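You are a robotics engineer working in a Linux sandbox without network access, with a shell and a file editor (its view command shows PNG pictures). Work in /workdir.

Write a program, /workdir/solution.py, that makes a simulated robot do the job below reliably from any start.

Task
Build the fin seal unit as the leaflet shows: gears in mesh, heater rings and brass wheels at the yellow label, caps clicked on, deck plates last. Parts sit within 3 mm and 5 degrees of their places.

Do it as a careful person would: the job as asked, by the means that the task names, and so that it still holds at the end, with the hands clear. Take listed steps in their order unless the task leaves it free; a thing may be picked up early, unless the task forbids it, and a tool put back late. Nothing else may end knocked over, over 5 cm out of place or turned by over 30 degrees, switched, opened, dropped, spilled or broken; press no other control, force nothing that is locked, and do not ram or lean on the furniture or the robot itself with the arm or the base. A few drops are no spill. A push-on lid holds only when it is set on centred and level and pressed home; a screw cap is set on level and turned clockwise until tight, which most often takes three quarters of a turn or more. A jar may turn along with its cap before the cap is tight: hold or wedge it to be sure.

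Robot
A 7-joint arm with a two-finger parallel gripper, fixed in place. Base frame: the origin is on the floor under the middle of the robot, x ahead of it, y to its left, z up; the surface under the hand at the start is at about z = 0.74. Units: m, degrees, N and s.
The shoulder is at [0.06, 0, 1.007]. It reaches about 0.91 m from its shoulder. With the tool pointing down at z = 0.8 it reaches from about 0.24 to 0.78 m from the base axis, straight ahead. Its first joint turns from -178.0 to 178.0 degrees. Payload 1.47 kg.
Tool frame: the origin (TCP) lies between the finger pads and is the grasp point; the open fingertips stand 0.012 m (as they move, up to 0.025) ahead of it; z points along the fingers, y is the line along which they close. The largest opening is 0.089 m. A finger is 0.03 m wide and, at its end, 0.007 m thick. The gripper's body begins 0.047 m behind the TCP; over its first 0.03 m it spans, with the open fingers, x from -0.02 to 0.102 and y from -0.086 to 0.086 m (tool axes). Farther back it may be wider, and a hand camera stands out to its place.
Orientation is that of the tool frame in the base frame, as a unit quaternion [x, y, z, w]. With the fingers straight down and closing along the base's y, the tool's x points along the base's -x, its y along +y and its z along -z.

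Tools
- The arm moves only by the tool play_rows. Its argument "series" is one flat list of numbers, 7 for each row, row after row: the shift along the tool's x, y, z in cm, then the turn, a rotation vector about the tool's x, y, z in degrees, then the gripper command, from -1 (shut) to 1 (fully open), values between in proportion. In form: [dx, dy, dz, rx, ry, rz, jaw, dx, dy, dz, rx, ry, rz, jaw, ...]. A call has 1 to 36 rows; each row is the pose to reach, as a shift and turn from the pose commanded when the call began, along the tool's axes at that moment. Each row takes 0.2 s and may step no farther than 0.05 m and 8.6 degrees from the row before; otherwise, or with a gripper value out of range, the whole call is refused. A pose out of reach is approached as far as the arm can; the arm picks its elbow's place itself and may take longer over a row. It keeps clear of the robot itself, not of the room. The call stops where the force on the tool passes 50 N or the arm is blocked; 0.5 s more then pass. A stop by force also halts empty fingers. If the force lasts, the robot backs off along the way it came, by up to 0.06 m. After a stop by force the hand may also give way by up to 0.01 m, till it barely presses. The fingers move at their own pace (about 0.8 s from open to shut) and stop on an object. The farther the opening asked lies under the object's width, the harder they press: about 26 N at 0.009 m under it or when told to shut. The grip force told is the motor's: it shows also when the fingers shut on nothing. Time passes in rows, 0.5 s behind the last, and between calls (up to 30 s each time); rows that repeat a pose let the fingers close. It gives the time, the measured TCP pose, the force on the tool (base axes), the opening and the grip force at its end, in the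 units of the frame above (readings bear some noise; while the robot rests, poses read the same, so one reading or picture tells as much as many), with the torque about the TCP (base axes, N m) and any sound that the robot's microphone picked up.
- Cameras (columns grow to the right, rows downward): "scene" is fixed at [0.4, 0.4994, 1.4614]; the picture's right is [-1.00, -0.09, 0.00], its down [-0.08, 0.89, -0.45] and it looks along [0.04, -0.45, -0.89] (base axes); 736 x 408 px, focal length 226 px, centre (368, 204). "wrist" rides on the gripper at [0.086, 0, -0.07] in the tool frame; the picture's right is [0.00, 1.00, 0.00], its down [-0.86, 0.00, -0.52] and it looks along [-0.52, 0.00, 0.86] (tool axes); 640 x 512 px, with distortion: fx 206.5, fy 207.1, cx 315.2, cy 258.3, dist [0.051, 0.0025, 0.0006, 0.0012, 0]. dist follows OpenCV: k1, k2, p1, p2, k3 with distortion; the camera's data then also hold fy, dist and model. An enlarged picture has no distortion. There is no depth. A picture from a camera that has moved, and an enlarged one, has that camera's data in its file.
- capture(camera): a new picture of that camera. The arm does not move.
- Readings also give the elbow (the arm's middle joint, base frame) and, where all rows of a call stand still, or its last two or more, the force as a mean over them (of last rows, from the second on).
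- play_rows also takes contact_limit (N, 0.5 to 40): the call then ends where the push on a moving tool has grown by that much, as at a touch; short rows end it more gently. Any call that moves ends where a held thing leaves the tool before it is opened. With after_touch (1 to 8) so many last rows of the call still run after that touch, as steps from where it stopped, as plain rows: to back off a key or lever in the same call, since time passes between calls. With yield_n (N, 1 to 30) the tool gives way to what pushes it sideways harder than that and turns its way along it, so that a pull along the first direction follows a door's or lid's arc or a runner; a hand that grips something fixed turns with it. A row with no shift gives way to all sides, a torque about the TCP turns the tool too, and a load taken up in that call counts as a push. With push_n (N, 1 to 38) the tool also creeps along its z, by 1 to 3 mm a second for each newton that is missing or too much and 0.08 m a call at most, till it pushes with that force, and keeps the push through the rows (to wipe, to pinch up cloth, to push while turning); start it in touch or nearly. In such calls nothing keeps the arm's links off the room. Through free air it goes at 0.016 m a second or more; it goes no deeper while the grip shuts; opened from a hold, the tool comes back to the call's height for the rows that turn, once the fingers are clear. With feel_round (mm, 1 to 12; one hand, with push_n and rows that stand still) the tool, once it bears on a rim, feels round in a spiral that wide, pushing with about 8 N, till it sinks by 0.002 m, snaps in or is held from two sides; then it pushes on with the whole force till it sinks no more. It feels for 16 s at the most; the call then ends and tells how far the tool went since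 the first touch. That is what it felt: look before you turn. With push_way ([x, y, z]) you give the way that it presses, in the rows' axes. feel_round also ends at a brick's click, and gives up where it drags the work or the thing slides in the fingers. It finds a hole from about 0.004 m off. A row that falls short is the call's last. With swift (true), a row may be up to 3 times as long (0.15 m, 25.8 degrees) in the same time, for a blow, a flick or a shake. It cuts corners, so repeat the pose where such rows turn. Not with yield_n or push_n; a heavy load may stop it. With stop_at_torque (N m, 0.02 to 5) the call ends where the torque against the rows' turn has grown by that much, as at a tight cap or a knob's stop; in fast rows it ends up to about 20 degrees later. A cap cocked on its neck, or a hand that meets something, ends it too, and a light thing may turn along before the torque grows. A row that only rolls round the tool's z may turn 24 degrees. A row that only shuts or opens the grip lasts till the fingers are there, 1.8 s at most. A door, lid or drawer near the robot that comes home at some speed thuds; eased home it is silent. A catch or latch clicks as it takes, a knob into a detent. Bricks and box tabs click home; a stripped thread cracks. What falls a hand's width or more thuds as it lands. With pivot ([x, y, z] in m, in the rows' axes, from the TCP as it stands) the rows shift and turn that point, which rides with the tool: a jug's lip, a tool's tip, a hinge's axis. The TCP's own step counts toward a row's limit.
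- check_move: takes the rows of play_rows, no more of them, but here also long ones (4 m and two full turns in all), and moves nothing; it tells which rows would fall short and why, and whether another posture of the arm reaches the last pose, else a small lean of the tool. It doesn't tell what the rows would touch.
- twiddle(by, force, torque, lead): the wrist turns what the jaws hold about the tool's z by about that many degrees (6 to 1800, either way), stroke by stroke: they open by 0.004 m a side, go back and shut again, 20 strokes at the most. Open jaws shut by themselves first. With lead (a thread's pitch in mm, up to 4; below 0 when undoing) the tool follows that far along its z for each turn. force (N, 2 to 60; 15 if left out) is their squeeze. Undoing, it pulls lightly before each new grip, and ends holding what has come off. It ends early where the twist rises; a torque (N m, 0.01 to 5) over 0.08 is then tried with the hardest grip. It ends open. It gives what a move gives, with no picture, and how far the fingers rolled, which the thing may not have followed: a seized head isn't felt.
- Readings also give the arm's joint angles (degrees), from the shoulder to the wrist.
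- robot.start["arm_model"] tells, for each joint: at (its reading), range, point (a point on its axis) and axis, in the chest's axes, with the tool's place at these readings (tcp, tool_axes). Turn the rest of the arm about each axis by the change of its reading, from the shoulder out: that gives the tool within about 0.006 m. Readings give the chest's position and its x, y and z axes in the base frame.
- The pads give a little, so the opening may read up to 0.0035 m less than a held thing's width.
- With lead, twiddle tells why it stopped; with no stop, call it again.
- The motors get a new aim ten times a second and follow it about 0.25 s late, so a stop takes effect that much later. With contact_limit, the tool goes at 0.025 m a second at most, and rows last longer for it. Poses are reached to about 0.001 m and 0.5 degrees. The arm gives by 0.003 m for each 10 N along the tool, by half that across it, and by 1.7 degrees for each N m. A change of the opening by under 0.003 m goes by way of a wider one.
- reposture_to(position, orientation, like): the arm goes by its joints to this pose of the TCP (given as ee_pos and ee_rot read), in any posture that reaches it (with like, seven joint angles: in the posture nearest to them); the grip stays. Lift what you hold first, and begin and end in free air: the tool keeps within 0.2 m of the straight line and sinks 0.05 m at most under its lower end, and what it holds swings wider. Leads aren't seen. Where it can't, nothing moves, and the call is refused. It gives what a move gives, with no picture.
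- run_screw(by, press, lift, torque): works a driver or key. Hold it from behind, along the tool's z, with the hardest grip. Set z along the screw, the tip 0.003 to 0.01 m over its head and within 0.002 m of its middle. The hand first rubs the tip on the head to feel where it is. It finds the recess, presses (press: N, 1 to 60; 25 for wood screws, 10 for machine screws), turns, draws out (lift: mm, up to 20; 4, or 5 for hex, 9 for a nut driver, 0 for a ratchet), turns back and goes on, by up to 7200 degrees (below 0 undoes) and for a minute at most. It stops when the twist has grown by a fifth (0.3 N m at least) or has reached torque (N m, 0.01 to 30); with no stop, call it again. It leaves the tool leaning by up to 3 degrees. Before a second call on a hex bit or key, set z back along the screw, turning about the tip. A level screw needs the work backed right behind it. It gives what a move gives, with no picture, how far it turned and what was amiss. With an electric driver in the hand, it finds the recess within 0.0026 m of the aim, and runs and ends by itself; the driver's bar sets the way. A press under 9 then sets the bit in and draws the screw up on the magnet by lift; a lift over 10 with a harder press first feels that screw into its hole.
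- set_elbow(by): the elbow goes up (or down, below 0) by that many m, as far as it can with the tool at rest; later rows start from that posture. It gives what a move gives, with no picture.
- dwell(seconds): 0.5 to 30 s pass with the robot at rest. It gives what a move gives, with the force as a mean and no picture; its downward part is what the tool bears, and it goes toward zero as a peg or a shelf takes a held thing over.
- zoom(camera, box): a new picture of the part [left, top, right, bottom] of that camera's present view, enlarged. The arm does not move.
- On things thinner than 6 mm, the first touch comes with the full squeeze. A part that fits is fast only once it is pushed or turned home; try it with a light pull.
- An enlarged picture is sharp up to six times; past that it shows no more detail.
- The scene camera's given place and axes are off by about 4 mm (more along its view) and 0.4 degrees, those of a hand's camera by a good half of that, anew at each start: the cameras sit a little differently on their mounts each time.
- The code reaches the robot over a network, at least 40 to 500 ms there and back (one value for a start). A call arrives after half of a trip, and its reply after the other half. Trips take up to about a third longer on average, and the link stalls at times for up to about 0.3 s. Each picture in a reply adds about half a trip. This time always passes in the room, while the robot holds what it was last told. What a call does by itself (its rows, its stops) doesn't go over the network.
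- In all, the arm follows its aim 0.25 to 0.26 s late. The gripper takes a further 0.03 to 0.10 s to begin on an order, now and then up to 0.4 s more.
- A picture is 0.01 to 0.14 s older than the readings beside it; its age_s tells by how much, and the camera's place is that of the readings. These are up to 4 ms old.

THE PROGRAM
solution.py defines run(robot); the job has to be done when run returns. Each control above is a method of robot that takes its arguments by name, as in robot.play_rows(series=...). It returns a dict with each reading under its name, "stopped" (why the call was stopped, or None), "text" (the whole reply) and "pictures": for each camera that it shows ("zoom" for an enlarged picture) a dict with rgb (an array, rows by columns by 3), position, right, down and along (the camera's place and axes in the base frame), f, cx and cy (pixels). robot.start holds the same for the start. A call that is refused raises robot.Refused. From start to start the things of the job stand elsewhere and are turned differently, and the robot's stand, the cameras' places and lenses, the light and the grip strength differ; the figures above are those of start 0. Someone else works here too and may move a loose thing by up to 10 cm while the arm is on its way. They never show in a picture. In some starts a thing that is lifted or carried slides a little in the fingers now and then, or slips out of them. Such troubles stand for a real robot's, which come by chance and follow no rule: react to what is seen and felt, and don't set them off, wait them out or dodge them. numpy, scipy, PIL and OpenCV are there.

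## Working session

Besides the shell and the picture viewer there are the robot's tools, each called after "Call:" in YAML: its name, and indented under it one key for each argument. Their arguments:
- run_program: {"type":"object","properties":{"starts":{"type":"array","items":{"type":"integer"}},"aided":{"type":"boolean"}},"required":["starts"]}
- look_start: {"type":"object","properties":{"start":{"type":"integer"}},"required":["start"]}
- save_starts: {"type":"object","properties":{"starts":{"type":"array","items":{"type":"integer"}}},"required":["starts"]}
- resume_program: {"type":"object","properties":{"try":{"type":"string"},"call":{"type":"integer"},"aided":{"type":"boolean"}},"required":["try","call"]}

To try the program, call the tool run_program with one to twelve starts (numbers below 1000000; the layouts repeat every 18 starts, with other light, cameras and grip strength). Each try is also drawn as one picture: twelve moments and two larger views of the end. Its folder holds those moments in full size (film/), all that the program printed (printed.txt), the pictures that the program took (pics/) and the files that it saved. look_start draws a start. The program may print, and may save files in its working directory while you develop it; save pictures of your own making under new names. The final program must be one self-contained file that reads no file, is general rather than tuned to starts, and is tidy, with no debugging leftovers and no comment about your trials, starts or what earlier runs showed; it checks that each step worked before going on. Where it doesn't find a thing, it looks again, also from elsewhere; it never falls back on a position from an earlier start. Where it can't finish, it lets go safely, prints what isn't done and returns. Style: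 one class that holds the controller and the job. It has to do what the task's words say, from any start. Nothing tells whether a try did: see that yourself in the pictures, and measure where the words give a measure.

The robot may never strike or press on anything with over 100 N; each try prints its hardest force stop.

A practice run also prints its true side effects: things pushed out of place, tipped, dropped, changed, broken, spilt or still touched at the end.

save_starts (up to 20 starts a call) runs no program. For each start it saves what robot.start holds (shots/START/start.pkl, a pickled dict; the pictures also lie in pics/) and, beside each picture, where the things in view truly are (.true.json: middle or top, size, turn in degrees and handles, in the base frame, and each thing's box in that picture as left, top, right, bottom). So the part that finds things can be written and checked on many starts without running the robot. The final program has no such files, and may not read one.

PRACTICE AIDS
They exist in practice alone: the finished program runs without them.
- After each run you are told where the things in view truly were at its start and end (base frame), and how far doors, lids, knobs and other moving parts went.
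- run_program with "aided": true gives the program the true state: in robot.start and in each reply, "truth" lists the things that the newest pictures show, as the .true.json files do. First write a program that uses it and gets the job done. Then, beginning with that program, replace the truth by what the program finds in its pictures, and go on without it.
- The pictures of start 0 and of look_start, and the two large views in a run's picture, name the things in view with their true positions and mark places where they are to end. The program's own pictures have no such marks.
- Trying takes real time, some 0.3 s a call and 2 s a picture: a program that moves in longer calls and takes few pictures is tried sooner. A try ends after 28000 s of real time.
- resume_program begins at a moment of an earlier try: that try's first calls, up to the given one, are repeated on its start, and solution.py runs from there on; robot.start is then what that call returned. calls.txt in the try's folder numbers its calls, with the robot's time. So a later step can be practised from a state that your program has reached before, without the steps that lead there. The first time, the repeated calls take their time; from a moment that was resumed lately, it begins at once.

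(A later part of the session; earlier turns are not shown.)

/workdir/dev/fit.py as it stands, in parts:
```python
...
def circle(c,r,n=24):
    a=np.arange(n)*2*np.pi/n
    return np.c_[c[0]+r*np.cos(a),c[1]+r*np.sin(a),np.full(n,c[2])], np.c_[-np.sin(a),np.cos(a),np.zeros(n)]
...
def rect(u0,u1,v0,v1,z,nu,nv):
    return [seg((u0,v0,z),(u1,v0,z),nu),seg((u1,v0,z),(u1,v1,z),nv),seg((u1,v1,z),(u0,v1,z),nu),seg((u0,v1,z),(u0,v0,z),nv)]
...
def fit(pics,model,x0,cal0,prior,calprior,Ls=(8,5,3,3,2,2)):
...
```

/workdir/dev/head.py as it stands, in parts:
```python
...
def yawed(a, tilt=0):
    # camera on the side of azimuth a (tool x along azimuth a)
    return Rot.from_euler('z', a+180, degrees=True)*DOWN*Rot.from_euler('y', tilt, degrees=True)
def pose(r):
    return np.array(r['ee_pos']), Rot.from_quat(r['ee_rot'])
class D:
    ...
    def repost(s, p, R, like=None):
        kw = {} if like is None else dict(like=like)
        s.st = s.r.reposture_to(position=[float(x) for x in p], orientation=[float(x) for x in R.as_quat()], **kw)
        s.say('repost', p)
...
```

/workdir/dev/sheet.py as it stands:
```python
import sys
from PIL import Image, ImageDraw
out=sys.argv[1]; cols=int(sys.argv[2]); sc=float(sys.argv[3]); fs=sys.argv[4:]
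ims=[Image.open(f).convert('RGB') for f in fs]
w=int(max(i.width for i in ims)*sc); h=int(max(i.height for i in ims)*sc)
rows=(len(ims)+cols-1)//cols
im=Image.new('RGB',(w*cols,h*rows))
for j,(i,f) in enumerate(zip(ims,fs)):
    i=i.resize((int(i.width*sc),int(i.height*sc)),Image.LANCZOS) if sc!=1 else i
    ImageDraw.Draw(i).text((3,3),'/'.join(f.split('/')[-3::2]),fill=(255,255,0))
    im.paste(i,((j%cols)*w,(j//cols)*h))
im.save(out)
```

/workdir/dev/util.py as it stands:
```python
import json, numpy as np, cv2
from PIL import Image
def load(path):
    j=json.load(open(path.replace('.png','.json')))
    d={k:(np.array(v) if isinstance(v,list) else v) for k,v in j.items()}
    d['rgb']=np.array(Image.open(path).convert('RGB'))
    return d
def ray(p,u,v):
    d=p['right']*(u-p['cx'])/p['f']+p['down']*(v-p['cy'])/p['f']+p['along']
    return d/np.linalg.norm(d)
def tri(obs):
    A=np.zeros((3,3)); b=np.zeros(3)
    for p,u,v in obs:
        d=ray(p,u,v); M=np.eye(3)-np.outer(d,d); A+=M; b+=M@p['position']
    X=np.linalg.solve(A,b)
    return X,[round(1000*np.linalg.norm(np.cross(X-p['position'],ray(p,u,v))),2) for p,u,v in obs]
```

```bash
cd /workdir; grep -v '^zoom\|^chest\|^elbow\|^joint\|^time_s\|^ee_\|^wrist_f\|^moment\|^width\|^grasp' runs/006_start1/printed.txt | sed 's/np.float64//g; s/{"joints allow a turn about the tool.s z of": [^]]*]//' | cut -c1-330 | sed -n 12,75p; ls runs/006_start1/pics/*.png | xargs -n1 basename | tr '\n' ' '; F=(runs/006_start1/pics/*.png); python3 dev/sheet.py pics/b.png 3 0.85 ${F[@]:13:6}
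```

```text
goto [(0.6), (-0.05), 0.94] | t 26.7 [0.5996, -0.0518, 0.9377] [-0.173, 0.985, 0.001, 0.001] F [0.0, -0.8, -0.5] M [0.03, -0.04, 0.03] w 0.0889 0.1 [-42.7, 19.7, 42.3, 102.4, -14.5, 63.5, 164.6] None }
goto [0.6, -0.05, 0.95] | t 29.1 [0.6011, -0.0492, 0.9512] [0.708, -0.706, 0.0, 0.0] F [0.3, 0.2, -0.4] M [-0.02, 0.01, 0.02] w 0.0 21.5 [-52.3, 23.3, 55.1, 100.4, -20.6, 67.1, 98.6] None }
goto [0.5747, -0.004500000000000004, 0.9] | t 30.1 [0.5749, -0.0062, 0.9008] [0.707, -0.707, 0.001, 0.0] F [0.1, -0.5, -0.2] M [-0.01, 0.02, 0.04] w 0.0 21.1 [-52.5, 21.5, 57.1, 112.0, -21.5, 57.8, 104.5] None }
goto [0.5747, -0.004500000000000004, 0.8470000000000001] | t 31.1 [0.5749, -0.0029, 0.8448] [0.707, -0.707, -0.001, 0.0] F [0.4, 0.2, 0.0] M [-0.05, 0.03, -0.02] w 0.0 21.3 [-47.7, 26.7, 51.5, 115.0, -26.9, 50.9, 108.4] None }
goto [0.5747, -0.004500000000000004, 0.8430000000000001] | t 31.8 [0.5752, -0.005, 0.8438] [0.707, -0.707, 0.0, 0.0] F [1.2, -0.5, 0.2] M [0.0, 0.01, -0.01] w 0.0 21.1 [-47.8, 26.7, 51.3, 115.1, -27.0, 50.7, 108.2] None }
shaft
goto [0.5747, -0.004500000000000004, 0.8230000000000001] | t 34.5 [0.5738, -0.0045, 0.8367] [0.707, -0.707, 0.0, 0.0] F [1.0, -1.1, 1.0] M [0.03, 0.02, 0.0] w 0.0 21.1 [-47.3, 27.1, 50.6, 115.7, -27.5, 49.7, 108.6] stopped in row 10: the force on the tool changed by as much as was asked; the commanded pose now lies on the row's 
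stopped in row 10: the force on the tool changed by as much as was asked; the commanded pose now lies on the row's line, as far along as the tool got
dwell | t 36.0 [0.5738, -0.0045, 0.8367] [0.707, -0.707, 0.0, 0.0] F [0.8, -0.4, 0.3] M [-0.01, 0.0, 0.02] w 0.0 21.4 [-47.3, 27.1, 50.6, 115.7, -27.5, 49.7, 108.6] None {'mean force': [-0.41, 0.01, 0.4]}
goto [0.5747, -0.004500000000000004, 0.9] | t 37.0 [0.5744, -0.0049, 0.8997] [0.707, -0.707, 0.001, 0.0] F [-0.9, 0.7, 0.2] M [0.05, -0.05, 0.0] w 0.0 21.3 [-50.4, 20.3, 54.6, 112.4, -19.7, 57.0, 103.4] None }
goto [0.5579999999999999, 0.05499999999999999, 0.9] | t 38.1 [0.5581, 0.0565, 0.8998] [0.707, -0.707, 0.001, 0.0] F [-0.1, -0.5, 0.1] M [-0.02, 0.01, 0.01] w 0.0 21.0 [-47.6, 18.2, 58.2, 115.5, -18.8, 56.1, 110.0] None }
goto [0.5579999999999999, 0.05499999999999999, 0.857] | t 39.0 [0.5585, 0.054, 0.8566] [-0.707, 0.707, 0.001, -0.001] F [-0.9, -0.4, -0.1] M [-0.01, -0.02, 0.0] w 0.0 21.9 [-43.9, 22.8, 53.6, 117.7, -23.6, 51.0, 112.9] None }
goto [0.5579999999999999, 0.05499999999999999, 0.853] | t 39.8 [0.5577, 0.0547, 0.8528] [-0.707, 0.707, 0.001, -0.001] F [0.1, -0.7, -0.5] M [0.03, 0.02, -0.01] w 0.0 21.2 [-43.6, 23.0, 53.3, 118.1, -23.9, 50.4, 113.2] None }
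post
goto [0.5579999999999999, 0.05499999999999999, 0.833] | t 42.6 [0.558, 0.0546, 0.8444] [-0.707, 0.707, 0.001, -0.001] F [-0.1, -0.3, 0.7] M [0.02, 0.0, 0.0] w 0.0 21.3 [-42.7, 23.9, 52.2, 118.4, -24.9, 49.3, 113.9] stopped in row 11: the force on the tool changed by as much as was asked; the commanded pose now lies on the row's 
stopped in row 11: the force on the tool changed by as much as was asked; the commanded pose now lies on the row's line, as far along as the tool got
dwell | t 44.1 [0.558, 0.0546, 0.8444] [-0.707, 0.707, 0.001, -0.001] F [-0.2, -0.7, 0.3] M [-0.02, -0.02, -0.02] w 0.0 21.3 [-42.7, 23.9, 52.2, 118.4, -24.9, 49.3, 113.9] None {'mean force': [-0.26, 0.3, 0.33]}
goto [0.5579999999999999, 0.05499999999999999, 0.9] | t 45.1 [0.5587, 0.0556, 0.9013] [0.707, -0.707, 0.002, -0.002] F [0.0, 0.0, 0.9] M [0.03, -0.02, 0.0] w 0.0 20.6 [-46.0, 17.0, 56.2, 115.7, -17.2, 55.6, 108.8] None }
goto [0.6253, -0.05, 0.9] | t 47.2 [0.6241, -0.0528, 0.8999] [-0.707, 0.708, 0.0, 0.001] F [0.3, 0.3, 0.6] M [-0.03, -0.01, 0.0] w 0.0 20.8 [-45.1, 30.1, 47.9, 98.7, -24.7, 62.3, 100.8] None }
goto [0.6253, -0.05, 0.8170000000000001] | t 49.1 [0.625, -0.0492, 0.8152] [-0.706, 0.708, 0.002, -0.001] F [0.6, -0.3, 0.1] M [0.01, 0.0, -0.03] w 0.0 21.3 [-42.2, 37.7, 43.7, 102.3, -31.7, 53.2, 105.4] None }
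goto [0.6253, -0.05, 0.8130000000000001] | t 49.9 [0.6247, -0.0491, 0.8143] [-0.706, 0.708, 0.002, -0.001] F [-0.1, 0.4, -0.5] M [-0.01, -0.02, -0.01] w 0.0 21.1 [-42.1, 37.8, 43.6, 102.4, -31.8, 53.1, 105.4] None }
idler
goto [0.6253, -0.05, 0.793] | t 53.2 [0.6255, -0.0489, 0.8044] [-0.707, 0.708, -0.003, -0.001] F [-0.5, -0.9, -0.1] M [0.0, 0.01, 0.01] w 0.0 21.2 [-41.2, 38.5, 42.5, 102.7, -32.8, 51.7, 106.2] stopped in row 14: the force on the tool changed by as much as was asked; the commanded pose now lies on the row's line, as far along as
stopped in row 14: the force on the tool changed by as much as was asked; the commanded pose now lies on the row's line, as far along as the tool got
dwell | t 54.7 [0.6256, -0.0489, 0.8044] [-0.707, 0.708, -0.003, -0.001] F [0.5, -0.6, 0.8] M [-0.03, -0.02, 0.01] w 0.0 21.0 [-41.2, 38.5, 42.5, 102.7, -32.8, 51.7, 106.2] None {'mean force': [-0.32, 0.04, 0.22]}
goto [0.6253, -0.05, 0.9] | t 55.9 [0.6249, -0.0492, 0.9004] [0.71, -0.705, 0.0, -0.001] F [0.4, -0.3, -0.6] M [0.03, 0.0, 0.0] w 0.0 20.7 [-45.1, 30.4, 48.5, 98.5, -25.2, 62.6, 101.0] None }
goto [0.5549999999999999, -0.05, 0.9] | t 56.9 [0.557, -0.0501, 0.8996] [-0.706, 0.708, -0.002, 0.0] F [0.0, -0.1, 0.2] M [0.02, -0.01, 0.0] w 0.0 21.3 [-55.9, 15.8, 53.5, 116.3, -15.6, 55.0, 95.8] None }
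goto [0.5549999999999999, -0.05, 0.792] | t 58.8 [0.5536, -0.0503, 0.7925] [0.708, -0.706, -0.003, 0.001] F [0.5, 0.5, -0.2] M [-0.01, -0.02, -0.01] w 0.0 21.1 [-48.6, 28.2, 44.3, 120.7, -29.2, 42.6, 104.4] None }
goto [0.5549999999999999, -0.05, 0.788] | t 60.3 [0.5547, -0.0499, 0.7882] [-0.705, 0.709, 0.001, 0.003] F [0.0, -0.1, -0.3] M [-0.01, 0.01, -0.04] w 0.0 21.1 [-48.4, 28.6, 43.8, 120.9, -29.5, 41.4, 105.0] None }
plate
goto [0.5549999999999999, -0.05, 0.768] | t 62.8 [0.5551, -0.05, 0.7814] [0.708, -0.706, 0.002, 0.001] F [-0.9, 0.1, 1.2] M [0.03, -0.01, 0.0] w 0.0 22.0 [-47.2, 29.3, 42.6, 120.9, -30.8, 40.8, 105.7] stopped in row 10: the force on the tool changed by as much as was asked; the commanded pose now lies on the row's line, as far a
stopped in row 10: the force on the tool changed by as much as was asked; the commanded pose now lies on the row's line, as far along as the tool got
dwell | t 64.3 [0.5552, -0.05, 0.7814] [0.708, -0.706, 0.002, 0.001] F [-1.0, 0.0, 0.9] M [0.0, 0.01, 0.02] w 0.0 21.3 [-47.1, 29.3, 42.6, 120.9, -30.8, 40.8, 105.7] None {'mean force': [-0.15, -0.04, 0.33]}
goto [0.5549999999999999, -0.05, 0.9] | t 65.5 [0.552, -0.0517, 0.9006] [0.708, -0.707, 0.001, -0.001] F [-0.5, 0.5, 0.4] M [0.02, -0.04, 0.01] w 0.0 21.2 [-57.1, 14.5, 54.0, 117.4, -14.4, 54.6, 94.3] None }
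goto [0.62, 0.33, 0.9] | t 68.0 [0.6246, 0.3305, 0.9005] [-0.706, 0.708, 0.002, -0.002] F [0.1, -0.2, -0.8] M [-0.03, 0.06, -0.03] w 0.0 21.1 [3.9, 48.8, 44.5, 68.2, -32.8, 75.4, 136.4] None }
goto [0.62, 0.33, 0.777] | t 69.5 [0.6183, 0.3313, 0.7788] [-0.706, 0.708, 0.002, 0.002] F [0.1, 0.3, -0.8] M [-0.01, 0.01, 0.01] w 0.0 20.9 [3.3, 55.9, 41.0, 77.2, -38.2, 60.7, 140.3] None }
goto [0.62, 0.33, 0.773] | t 70.5 [0.6199, 0.33, 0.7732] [0.708, -0.706, 0.002, 0.002] F [0.7, -0.1, 0.0] M [0.03, -0.01, -0.02] w 0.0 21.5 [3.9, 56.6, 40.3, 76.5, -38.4, 60.9, 139.9] None }
table
goto [0.62, 0.33, 0.753] | t 73.1 [0.6201, 0.3296, 0.7643] [0.708, -0.706, 0.001, 0.002] F [0.0, -0.3, 1.2] M [0.01, -0.02, 0.04] w 0.0 21.1 [4.1, 57.3, 39.7, 76.5, -38.5, 60.0, 139.9] stopped in row 10: the force on the tool changed by as much as was asked; the commanded pose now lies on the row's line, as far along as the tool
stopped in row 10: the force on the tool changed by as much as was asked; the commanded pose now lies on the row's line, as far along as the tool got
dwell | t 74.7 [0.6208, 0.3287, 0.7645] [0.708, -0.706, 0.001, 0.002] F [0.1, 0.1, 0.7] M [-0.03, 0.05, -0.02] w 0.0 21.5 [4.1, 57.3, 39.6, 76.5, -38.5, 60.0, 139.8] None {'mean force': [0.21, 0.12, 0.22]}
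goto [0.62, 0.33, 0.9] | t 76.0 [0.6181, 0.3298, 0.8999] [0.708, -0.706, 0.002, -0.001] F [0.3, -0.6, -1.5] M [0.02, 0.0, -0.03] w 0.0 20.8 [3.1, 47.1, 44.5, 71.5, -32.5, 73.7, 136.8] None }
goto [(0.535), (0.242), 0.86] | t 77.4 [0.5355, 0.2432, 0.8611] [-0.706, 0.708, 0.001, 0.001] F [0.0, -0.1, 1.3] M [0.02, -0.03, 0.01] w 0.0442 0.1 [-19.0, 28.7, 51.7, 109.7, -27.2, 54.7, 135.7] None }
goto [(0.535), (0.242), 0.79] | t 78.3 [0.5362, 0.2428, 0.7891] [-0.706, 0.708, 0.003, 0.0] F [0.5, 0.2, 0.6] M [-0.05, 0.02, 0.0] w 0.0442 0.0 [-14.6, 36.2, 45.5, 111.3, -34.6, 47.2, 140.1] None }
goto [(0.535), (0.242), 0.7755] | t 79.7 [0.5346, 0.2413, 0.7749] [-0.706, 0.708, -0.003, 0.0] F [-0.6, -0.6, 0.2] M [0.0, -0.05, 0.01] w 0.0442 0.1 [-13.3, 37.1, 43.8, 112.0, -36.3, 45.4, 141.4] None }
grip -1 | t 81.0 [0.5347, 0.241, 0.7747] [-0.706, 0.708, -0.003, 0.0] F [1.5, 0.6, 0.7] M [-0.01, 0.01, 0.01] w 0.0219 27.5 [-13.3, 37.1, 43.8, 112.0, -36.3, 45.4, 141.4] None {'mean force': [0.09, -0.1, 0.0], "joints allow a turn about the tool's z of": [100.0, -330.0]}
mean force: [0.09, -0.1, 0.0]
goto [(0.535), (0.242), 0.86] | t 82.2 [0.5343, 0.2419, 0.8604] [0.709, -0.705, -0.002, -0.002] F [0.2, 0.2, -1.6] M [0.0, 0.03, -0.02] w 0.0219 27.4 [-19.4, 28.6, 52.0, 110.1, -27.3, 54.5, 135.3] None }
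dwell | t 84.9 [0.5346, 0.242, 0.8606] [0.709, -0.705, -0.001, -0.002] F [0.2, -0.3, -1.9] M [0.0, -0.01, -0.02] w 0.0219 27.7 [-19.4, 28.6, 52.0, 110.1, -27.4, 54.4, 135.3] None {'mean force': [0.03, -0.02, -1.24]}
goto [0.5, 0.25, 1.1] | t 90.1 [0.5009, 0.2492, 1.0996] [0.708, 0.706, -0.001, -0.002] F [0.1, -0.7, -1.6] M [0.03, -0.03, -0.03] w 0.0219 28.1 [-35.5, 40.1, 97.6, 84.9, -39.9, 98.8, -32.8] None }
0.7 -0.05 0.78 every row is in reach
0.7 -0.05 0.86 every row is in reach
0.7 -0.05 0.9 every row is in reach
0.76 -0.05 0.78 every row is in reach
0.76 -0.05 0.86 every row is in reach
0.76 -0.05 0.9 every row is in reach
0.77 -0.05 0.78 every row is in reach
0.77 -0.05 0.86 every row is in reach
0.77 -0.05 0.9 every row is in reach
0.78 -0.05 0.78 every row is in reach
0.78 -0.05 0.86 would fall short: row 1 (row 1: the arm is stretched; short by 0.012 m and 0.0 degrees; no clear posture reaches the last pose from here; it does with the tool turned by [0.0, -15.0, 0.0] degrees about the base axes)
0.78 -0.05 0.9 would fall short: row 1 (row 1: the arm is stretched; short by 0.024 m and 0.0 degrees; no clear posture reaches the last pose from here; it does with the tool turned by [0.0, -15.0, 0.0] degrees about the base axes)
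0.79 -0.05 0.78 would fall short: row 1 (row 1: the arm is stretched; short by 0.017 m and 0.0 degrees; no clear posture reaches the last pose from here; it does with the tool turned by [0.0, -15.0, 0.0] degrees about the base axes)
0.79 -0.05 0.86 would fall short: row 1 (row 1: the arm is stretched; short by 0.029 m and 0.0 degrees; no clear posture reaches the last pose from here; it does with the tool turned by [0.0, -15.0, 0.0] degrees about the base axes)
000_scene.png 000_wrist.png 004_zoom.png 006_zoom.png 008_zoom.png 011_zoom.png 013_zoom.png 015_zoom.png 017_zoom.png 020_zoom.png 022_zoom.png 024_zoom.png 027_zoom.png 071_zoom.png 073_zoom.png 075_zoom.png 076_wrist.png 081_scene.png 082_zoom.png 
```

View /workdir/pics/b.png

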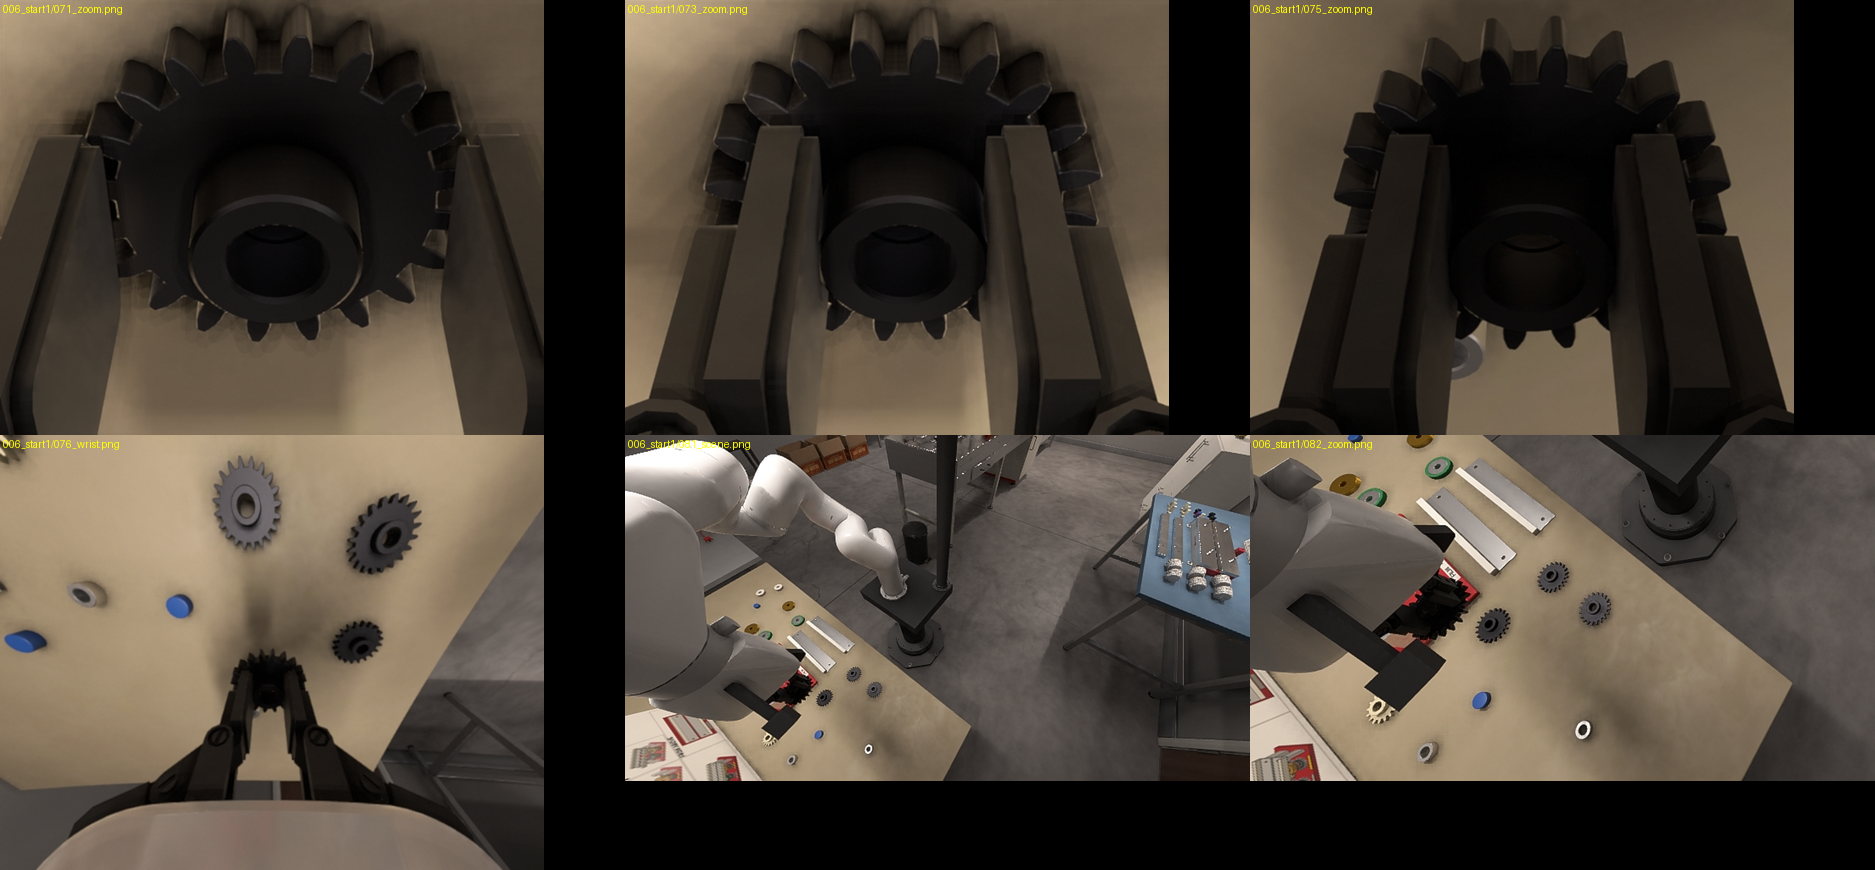

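```bash
cd /workdir; cat > dev/t3.py <<'EOF'
from fit import *
import glob
pics=[load(f'runs/005_start1/pics/{k:03d}_zoom.png') for k in (4,6,8,11,13,15,19,20,21,22,23)]+[load(f'runs/006_start1/pics/{k:03d}_zoom.png') for k in (4,6,8,11,13,15,17,20,22,24,27)]
G={'x': 599.59, 'y': -50.34, 'z': 740.0, 'yaw': -1571.86, 'L': 123.57, 'W': 67.03, 'H': 17.36, 'HL':17.36,'su': 44.8, 'sv': 24.83, 'sz': 72.43, 'sr': 4.02, 'iz': 38.46, 'pu': 103.64, 'pv': 21.92, 'pz': 86.79, 'pr': 1.49, 'q0': 98.09, 'q1': 109.2, 'q2': 13.61, 'q3': 49.27, 'qz': 79.93, 'f0': -80.03, 'f1': -9.9, 'h0': 12.0, 'h1': 78.01, 'l0': -65.84, 'l1': -54.5}
pri=dict(z=0.01)
keys=list(G)
def model(x):
    g=dict(zip(keys,x)); globals().update({'_'+k:v for k,v in g.items()})
    parts=rect(-_L,_L,-_W,_W,_H,30,16)+rect(_f0,_f1,_l0,_l1,_HL,14,4)+rect(_h0,_h1,_l0,_l1,_HL,14,4)+[circle((0,_sv,_iz),_sr)]
    for a in (-1,1):
        for b in (-1,1):
            parts+=[circle((a*_su,b*_sv,_sz),_sr),circle((a*_pu,b*_pv,_pz),_pr,10)]+rect(a*_q0,a*_q1,b*_q2,b*_q3,_qz,4,10)
    X=np.vstack([p[0] for p in parts]);T=np.vstack([p[1] for p in parts])
    R=Rot.from_euler('z',_yaw/1000).as_matrix()
    return (X@R.T+[_x,_y,_z])/1000,T@R.T
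cal,x,M=fit(pics,model,np.array([G[k] for k in keys],float),np.array([0,0.005,-0.002,0.0006,0.0007,0.002,0]),np.array([pri.get(k,10) for k in keys]),np.array([.004]*3+[.003]*3+[float(sys.argv[1])]),Ls=(8,5,3,3,2,2))
print(np.degrees(cal[:3]),cal[3:]*1000); print({k:round(float(v),2) for k,v in zip(keys,x)})
# per view base offsets
for p in pics:
    pr=np.full(len(keys),1e-4); pr[[0,1,3]]=5
    pr[2]=5
    c,y,_=fit([p],model,x,cal,pr,np.full(7,1e-8),Ls=(3,2))
    print(np.round(y[:4]-x[:4],2), np.round(p['position'],2), p['age_s'])
EOF
python3 dev/t3.py 1e-6 | grep -v '^n '; python3 dev/t3.py 1e-2 | head -3
cat dev/head.py > solution.py; cat >> solution.py <<'EOF'
def run(robot):
    d=D(robot)
    d.repost([0.55,-0.05,1.0], yawed(90), like=[-6,0,0,110,0,70,-96])
    cp,cR=np.array([0.55,-0.05,1.0]), yawed(90)
    def go(p,R=None,step=0.04,hold=0,**kw):
        nonlocal cp,cR
        R=cR if R is None else R
        dd=cR.inv().apply(np.array(p)-cp); rv=(cR.inv()*R).as_rotvec(degrees=True)
        n=int(max(np.linalg.norm(dd)/step,np.linalg.norm(rv)/8))+1
        rows=[]
        for i in list(range(1,n+1))+[n]*hold: rows+=list(dd*100*i/n)+list(rv*i/n)+[0]
        st=robot.play_rows(series=[float(x) for x in rows],**kw); cp=np.array(p,float); cR=R
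        mp,mR=pose(st)
        print(np.round(p,4),hold,'err',np.round((mp-cp)*1000,1),np.round((mR*cR.inv()).as_rotvec(degrees=True),2),st['time_s'],st['joint angles'],st['stopped'])
    go(cp); go(cp)
    for P,a in (((0.6,0.1,0.9),90),((0.4,-0.3,0.9),100),((0.74,-0.05,0.9),150),((0.6,0.3,0.9),-30)):
        P=np.array(P)
        if a==-30: go(cp,yawed(60))
        go(P,yawed(a)); go(P); go(P,hold=5)
        for k in range(4): go(cp+[0.0003,0,0])
        for k in range(4): go(cp+[0,0.0003,0])
        for k in range(4): go(cp+[-0.0003,0,0])
        go(cp+[0,0,-0.02],step=0.004); go(cp+[0,0,-0.005],step=0.002); go(cp+[0,0,-0.005],step=0.002,contact_limit=5); go(cp+[0,0,-0.005],step=0.002,contact_limit=5); go(cp+[0,0,0.03])
        print()
EOF
```

```text
[ 0.01921566  0.38443807 -0.17526989] [ 8.38699841e-01  3.33066871e-01  3.34506640e+00 -5.48618465e-07]
{'x': 599.54, 'y': -50.34, 'z': 740.0, 'yaw': -1573.15, 'L': 124.84, 'W': 67.73, 'H': 13.92, 'HL': 16.62, 'su': 45.01, 'sv': 24.93, 'sz': 70.81, 'sr': 4.06, 'iz': 37.97, 'pu': 104.01, 'pv': 21.94, 'pz': 85.38, 'pr': 1.44, 'q0': 98.38, 'q1': 109.6, 'q2': 13.57, 'q3': 49.43, 'qz': 78.69, 'f0': -80.11, 'f1': -9.87, 'h0': 12.01, 'h1': 78.02, 'l0': -65.76, 'l1': -54.36}
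[-0.09  0.02 -0.28 -0.04] [ 0.6  -0.01  1.03] 0.017
[ 0.04 -0.    0.01  0.83] [ 0.63 -0.02  1.03] 0.038
[ 0.06 -0.03  0.03  0.17] [ 0.64 -0.05  1.03] 0.016
[ 0.03 -0.03 -0.09  0.17] [ 0.63 -0.08  1.03] 0.028
[ 0.09  0.07 -0.04 -0.75] [ 0.6  -0.1   1.03] 0.026
[-0.02 -0.01 -0.19 -0.39] [ 0.57 -0.08  1.03] 0.014
[-0.17 -0.01 -0.    1.47] [ 0.69 -0.05  0.99] 0.026
[-0.08  0.12  0.2   0.63] [ 0.68 -0.05  0.99] 0.027
[-0.29  0.05 -0.24 -0.22] [ 0.68 -0.05  0.99] 0.03
[-0.53  0.43 -1.13  2.29] [ 0.68 -0.05  0.99] 0.04
[ 0.05 -0.29  0.68 -1.46] [ 0.68 -0.05  0.99] 0.031
[-0.31 -0.05 -0.68  0.12] [ 0.6  -0.09  1.05] 0.034
[ 0.06  0.13 -0.23 -0.09] [0.52 0.04 1.03] 0.015
[ 0.36  0.03  0.04 -1.19] [0.68 0.04 1.  ] 0.026
[ 0.04 -0.04 -0.18 -0.1 ] [ 0.56 -0.05  1.  ] 0.027
[-0.01 -0.01 -0.04 -0.22] [0.68 0.04 1.02] 0.014
[ 0.04  0.06  0.09 -0.48] [ 0.69 -0.14  1.09] 0.035
[ 0.03 -0.14 -0.1   0.02] [ 0.53 -0.05  1.05] 0.042
[-0.23  0.07 -0.1   1.04] [0.6  0.01 1.05] 0.033
[0.13 0.98 0.17 0.83] [ 0.6  -0.15  1.01] 0.038
[-0.16 -0.24 -0.02 -0.23] [ 0.52 -0.13  1.11] 0.042
[ 0.21 -0.16 -0.17 -0.16] [ 0.52 -0.08  1.01] 0.031
n 6526 med 0.3276604734557449
[ 0.01667313  0.38524633 -0.17436144] [0.84301624 0.34245306 3.33694183 0.04853548]
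{'x': 599.54, 'y': -50.34, 'z': 740.0, 'yaw': -1573.13, 'L': 124.85, 'W': 67.73, 'H': 13.92, 'HL': 16.61, 'su': 45.01, 'sv': 24.93, 'sz': 70.81, 'sr': 4.06, 'iz': 37.97, 'pu': 104.0, 'pv': 21.94, 'pz': 85.43, 'pr': 1.44, 'q0': 98.37, 'q1': 109.6, 'q2': 13.57, 'q3': 49.43, 'qz': 78.69, 'f0': -80.11, 'f1': -9.87, 'h0': 12.01, 'h1': 78.02, 'l0': -65.76, 'l1': -54.36}
```

Call:
run_program:
  starts: [1]

```text
start 1: the program ran to its end; ended at 94 s after 84 calls; force stops 0; side effects: none; picture: runs/007_start1/film.png
truly, at the start (base frame, m): fin seal base middle [0.6, -0.05, 0.783], turned -90.0 degrees; steel gear middle [0.439, 0.155, 0.749], turned -126.0 degrees; plain spacer middle [0.558, 0.366, 0.747], turned 157.0 degrees; green pulling wheel middle [0.431, -0.213, 0.746], turned 178.0 degrees; steel gear middle [0.432, 0.255, 0.749], turned -91.0 degrees; plain spacer middle [0.708, 0.202, 0.747], turned -45.0 degrees; green pulling wheel middle [0.553, -0.255, 0.746], turned -165.0 degrees; steel gear middle [0.552, 0.135, 0.749], turned 80.0 degrees; heater ring middle [0.381, -0.454, 0.747], turned 171.0 degrees; brass sealing wheel middle [0.412, -0.317, 0.746], turned -90.0 degrees; steel gear middle [0.535, 0.242, 0.749], turned -169.0 degrees; heater ring middle [0.448, -0.491, 0.747], turned -88.0 degrees; brass sealing wheel middle [0.567, -0.331, 0.746], turned -107.0 degrees; nylon idler gear middle [0.718, 0.096, 0.749], turned 115.0 degrees; deck plate middle [0.387, -0.05, 0.75], turned -88.0 degrees; deck plate middle [0.476, -0.05, 0.75], turned -90.0 degrees
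truly, at the end (base frame, m): fin seal base middle [0.6, -0.05, 0.783], turned -90.0 degrees; steel gear middle [0.439, 0.155, 0.749], turned -126.0 degrees; plain spacer middle [0.558, 0.366, 0.747], turned 157.0 degrees; steel gear middle [0.432, 0.255, 0.749], turned -91.0 degrees; plain spacer middle [0.708, 0.202, 0.747], turned -45.0 degrees; green pulling wheel middle [0.553, -0.255, 0.746], turned -165.0 degrees; steel gear middle [0.552, 0.135, 0.749], turned 80.0 degrees; steel gear middle [0.535, 0.242, 0.749], turned -169.0 degrees; deck plate middle [0.387, -0.05, 0.75], turned -88.0 degrees; deck plate middle [0.476, -0.05, 0.75], turned -90.0 degrees; shaft cap middle [0.626, 0.212, 0.747], turned 95.0 degrees; fin seal leaflet middle [0.893, -0.001, 0.873], turned -86.0 degrees
[-1.5  0.3 -1.6] [-0.11  0.03 -0.27] 68.9 [-9.9, 48.9, 10.8, 57.8, -8.5, 74.1, -150.2] None

[ 0.74   -0.0488  0.895 ] 0 err [0.2 0.3 0.6] [-0.1  -0.06  0.26] 72.6 [-2.2, 48.8, -3.4, 57.0, 2.5, 74.2, -65.3] None
[0.6 0.3 0.9] 0 err [-1.4  0.6 -0.2] [ 0.17  0.19 -0.02] 75.7 [38.3, 32.4, -12.1, 84.2, 7.4, 64.2, 54.8] None
[0.6 0.3 0.9] 0 err [-1.1 -0.3  0. ] [0.17 0.19 0.09] 76.5 [38.2, 32.4, -12.1, 84.2, 7.4, 64.2, 54.6] None
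[0.6 0.3 0.9] 5 err [-1.1 -0.3 -0.1] [0.17 0.19 0.09] 78.2 [38.2, 32.4, -12.1, 84.2, 7.4, 64.2, 54.6] None
[0.6003 0.3    0.9   ] 0 err [-1.4 -0.3  0. ] [0.17 0.19 0.09] 79.0 [38.2, 32.4, -12.1, 84.2, 7.4, 64.2, 54.6] None
[0.6006 0.3    0.9   ] 0 err [-0.5 -0.1 -0.1] [0.17 0.19 0.09] 79.7 [38.1, 32.6, -12.1, 83.8, 7.4, 64.3, 54.5] None
[0.6009 0.3    0.9   ] 0 err [-0.6 -0.4 -0.2] [0.17 0.19 0.09] 80.5 [38.1, 32.7, -12.1, 83.8, 7.5, 64.4, 54.5] None
[0.6012 0.3    0.9   ] 0 err [-0.1  0.4  0. ] [0.17 0.19 0.09] 81.3 [38.0, 32.9, -12.1, 83.5, 7.5, 64.5, 54.5] None
[0.6012 0.3003 0.9   ] 0 err [-0.3  0.  -0.2] [0.17 0.19 0.09] 82.0 [38.1, 32.9, -12.1, 83.5, 7.5, 64.5, 54.5] None
[0.6012 0.3006 0.9   ] 0 err [-0.3 -0.2 -0.2] [0.17 0.19 0.09] 82.8 [38.1, 32.9, -12.1, 83.5, 7.5, 64.5, 54.5] None
[0.6012 0.3009 0.9   ] 0 err [-0.2 -0.6 -0.2] [0.17 0.19 0.09] 83.6 [38.1, 32.9, -12.1, 83.5, 7.5, 64.5, 54.5] None
[0.6012 0.3012 0.9   ] 0 err [0.3 0.6 0.1] [0.17 0.19 0.09] 84.3 [38.1, 33.1, -12.0, 83.1, 7.5, 64.6, 54.7] None
[0.6009 0.3012 0.9   ] 0 err [ 0.6  0.3 -0.1] [0.17 0.19 0.09] 85.1 [38.1, 33.1, -12.0, 83.2, 7.5, 64.6, 54.6] None
[0.6006 0.3012 0.9   ] 0 err [-0.7  0.6 -0.3] [0.17 0.19 0.09] 85.8 [38.2, 32.8, -12.0, 83.6, 7.4, 64.4, 54.7] None
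[0.6003 0.3012 0.9   ] 0 err [-0.2  0.6 -0.1] [0.17 0.19 0.09] 86.6 [38.2, 32.8, -12.0, 83.5, 7.4, 64.4, 54.7] None
[0.6    0.3012 0.9   ] 0 err [ 0.1  0.6 -0.2] [0.17 0.19 0.09] 87.4 [38.2, 32.8, -12.0, 83.5, 7.4, 64.4, 54.7] None
[0.6    0.3012 0.88  ] 0 err [-0.2  0.6 -0.4] [0.06 0.22 0.09] 89.1 [38.1, 34.0, -11.8, 85.1, 7.7, 61.8, 54.6] None
[0.6    0.3012 0.875 ] 0 err [-0.2 -0.2 -0.1] [0.17 0.19 0.09] 90.3 [38.1, 34.1, -11.7, 85.7, 7.8, 61.0, 54.5] None
[0.6    0.3012 0.87  ] 0 err [0.  0.1 0.1] [0.17 0.19 0.09] 91.4 [38.0, 34.5, -11.7, 85.9, 7.8, 60.5, 54.4] None
[0.6    0.3012 0.865 ] 0 err [0.2 0.6 0.1] [0.17 0.19 0.09] 92.6 [38.0, 34.8, -11.6, 86.2, 7.9, 59.8, 54.4] None
[0.6    0.3012 0.895 ] 0 err [ 1.  -0.  -0.2] [0.17 0.19 0.09] 93.5 [37.9, 33.1, -11.8, 83.9, 7.4, 63.7, 54.7] None
```

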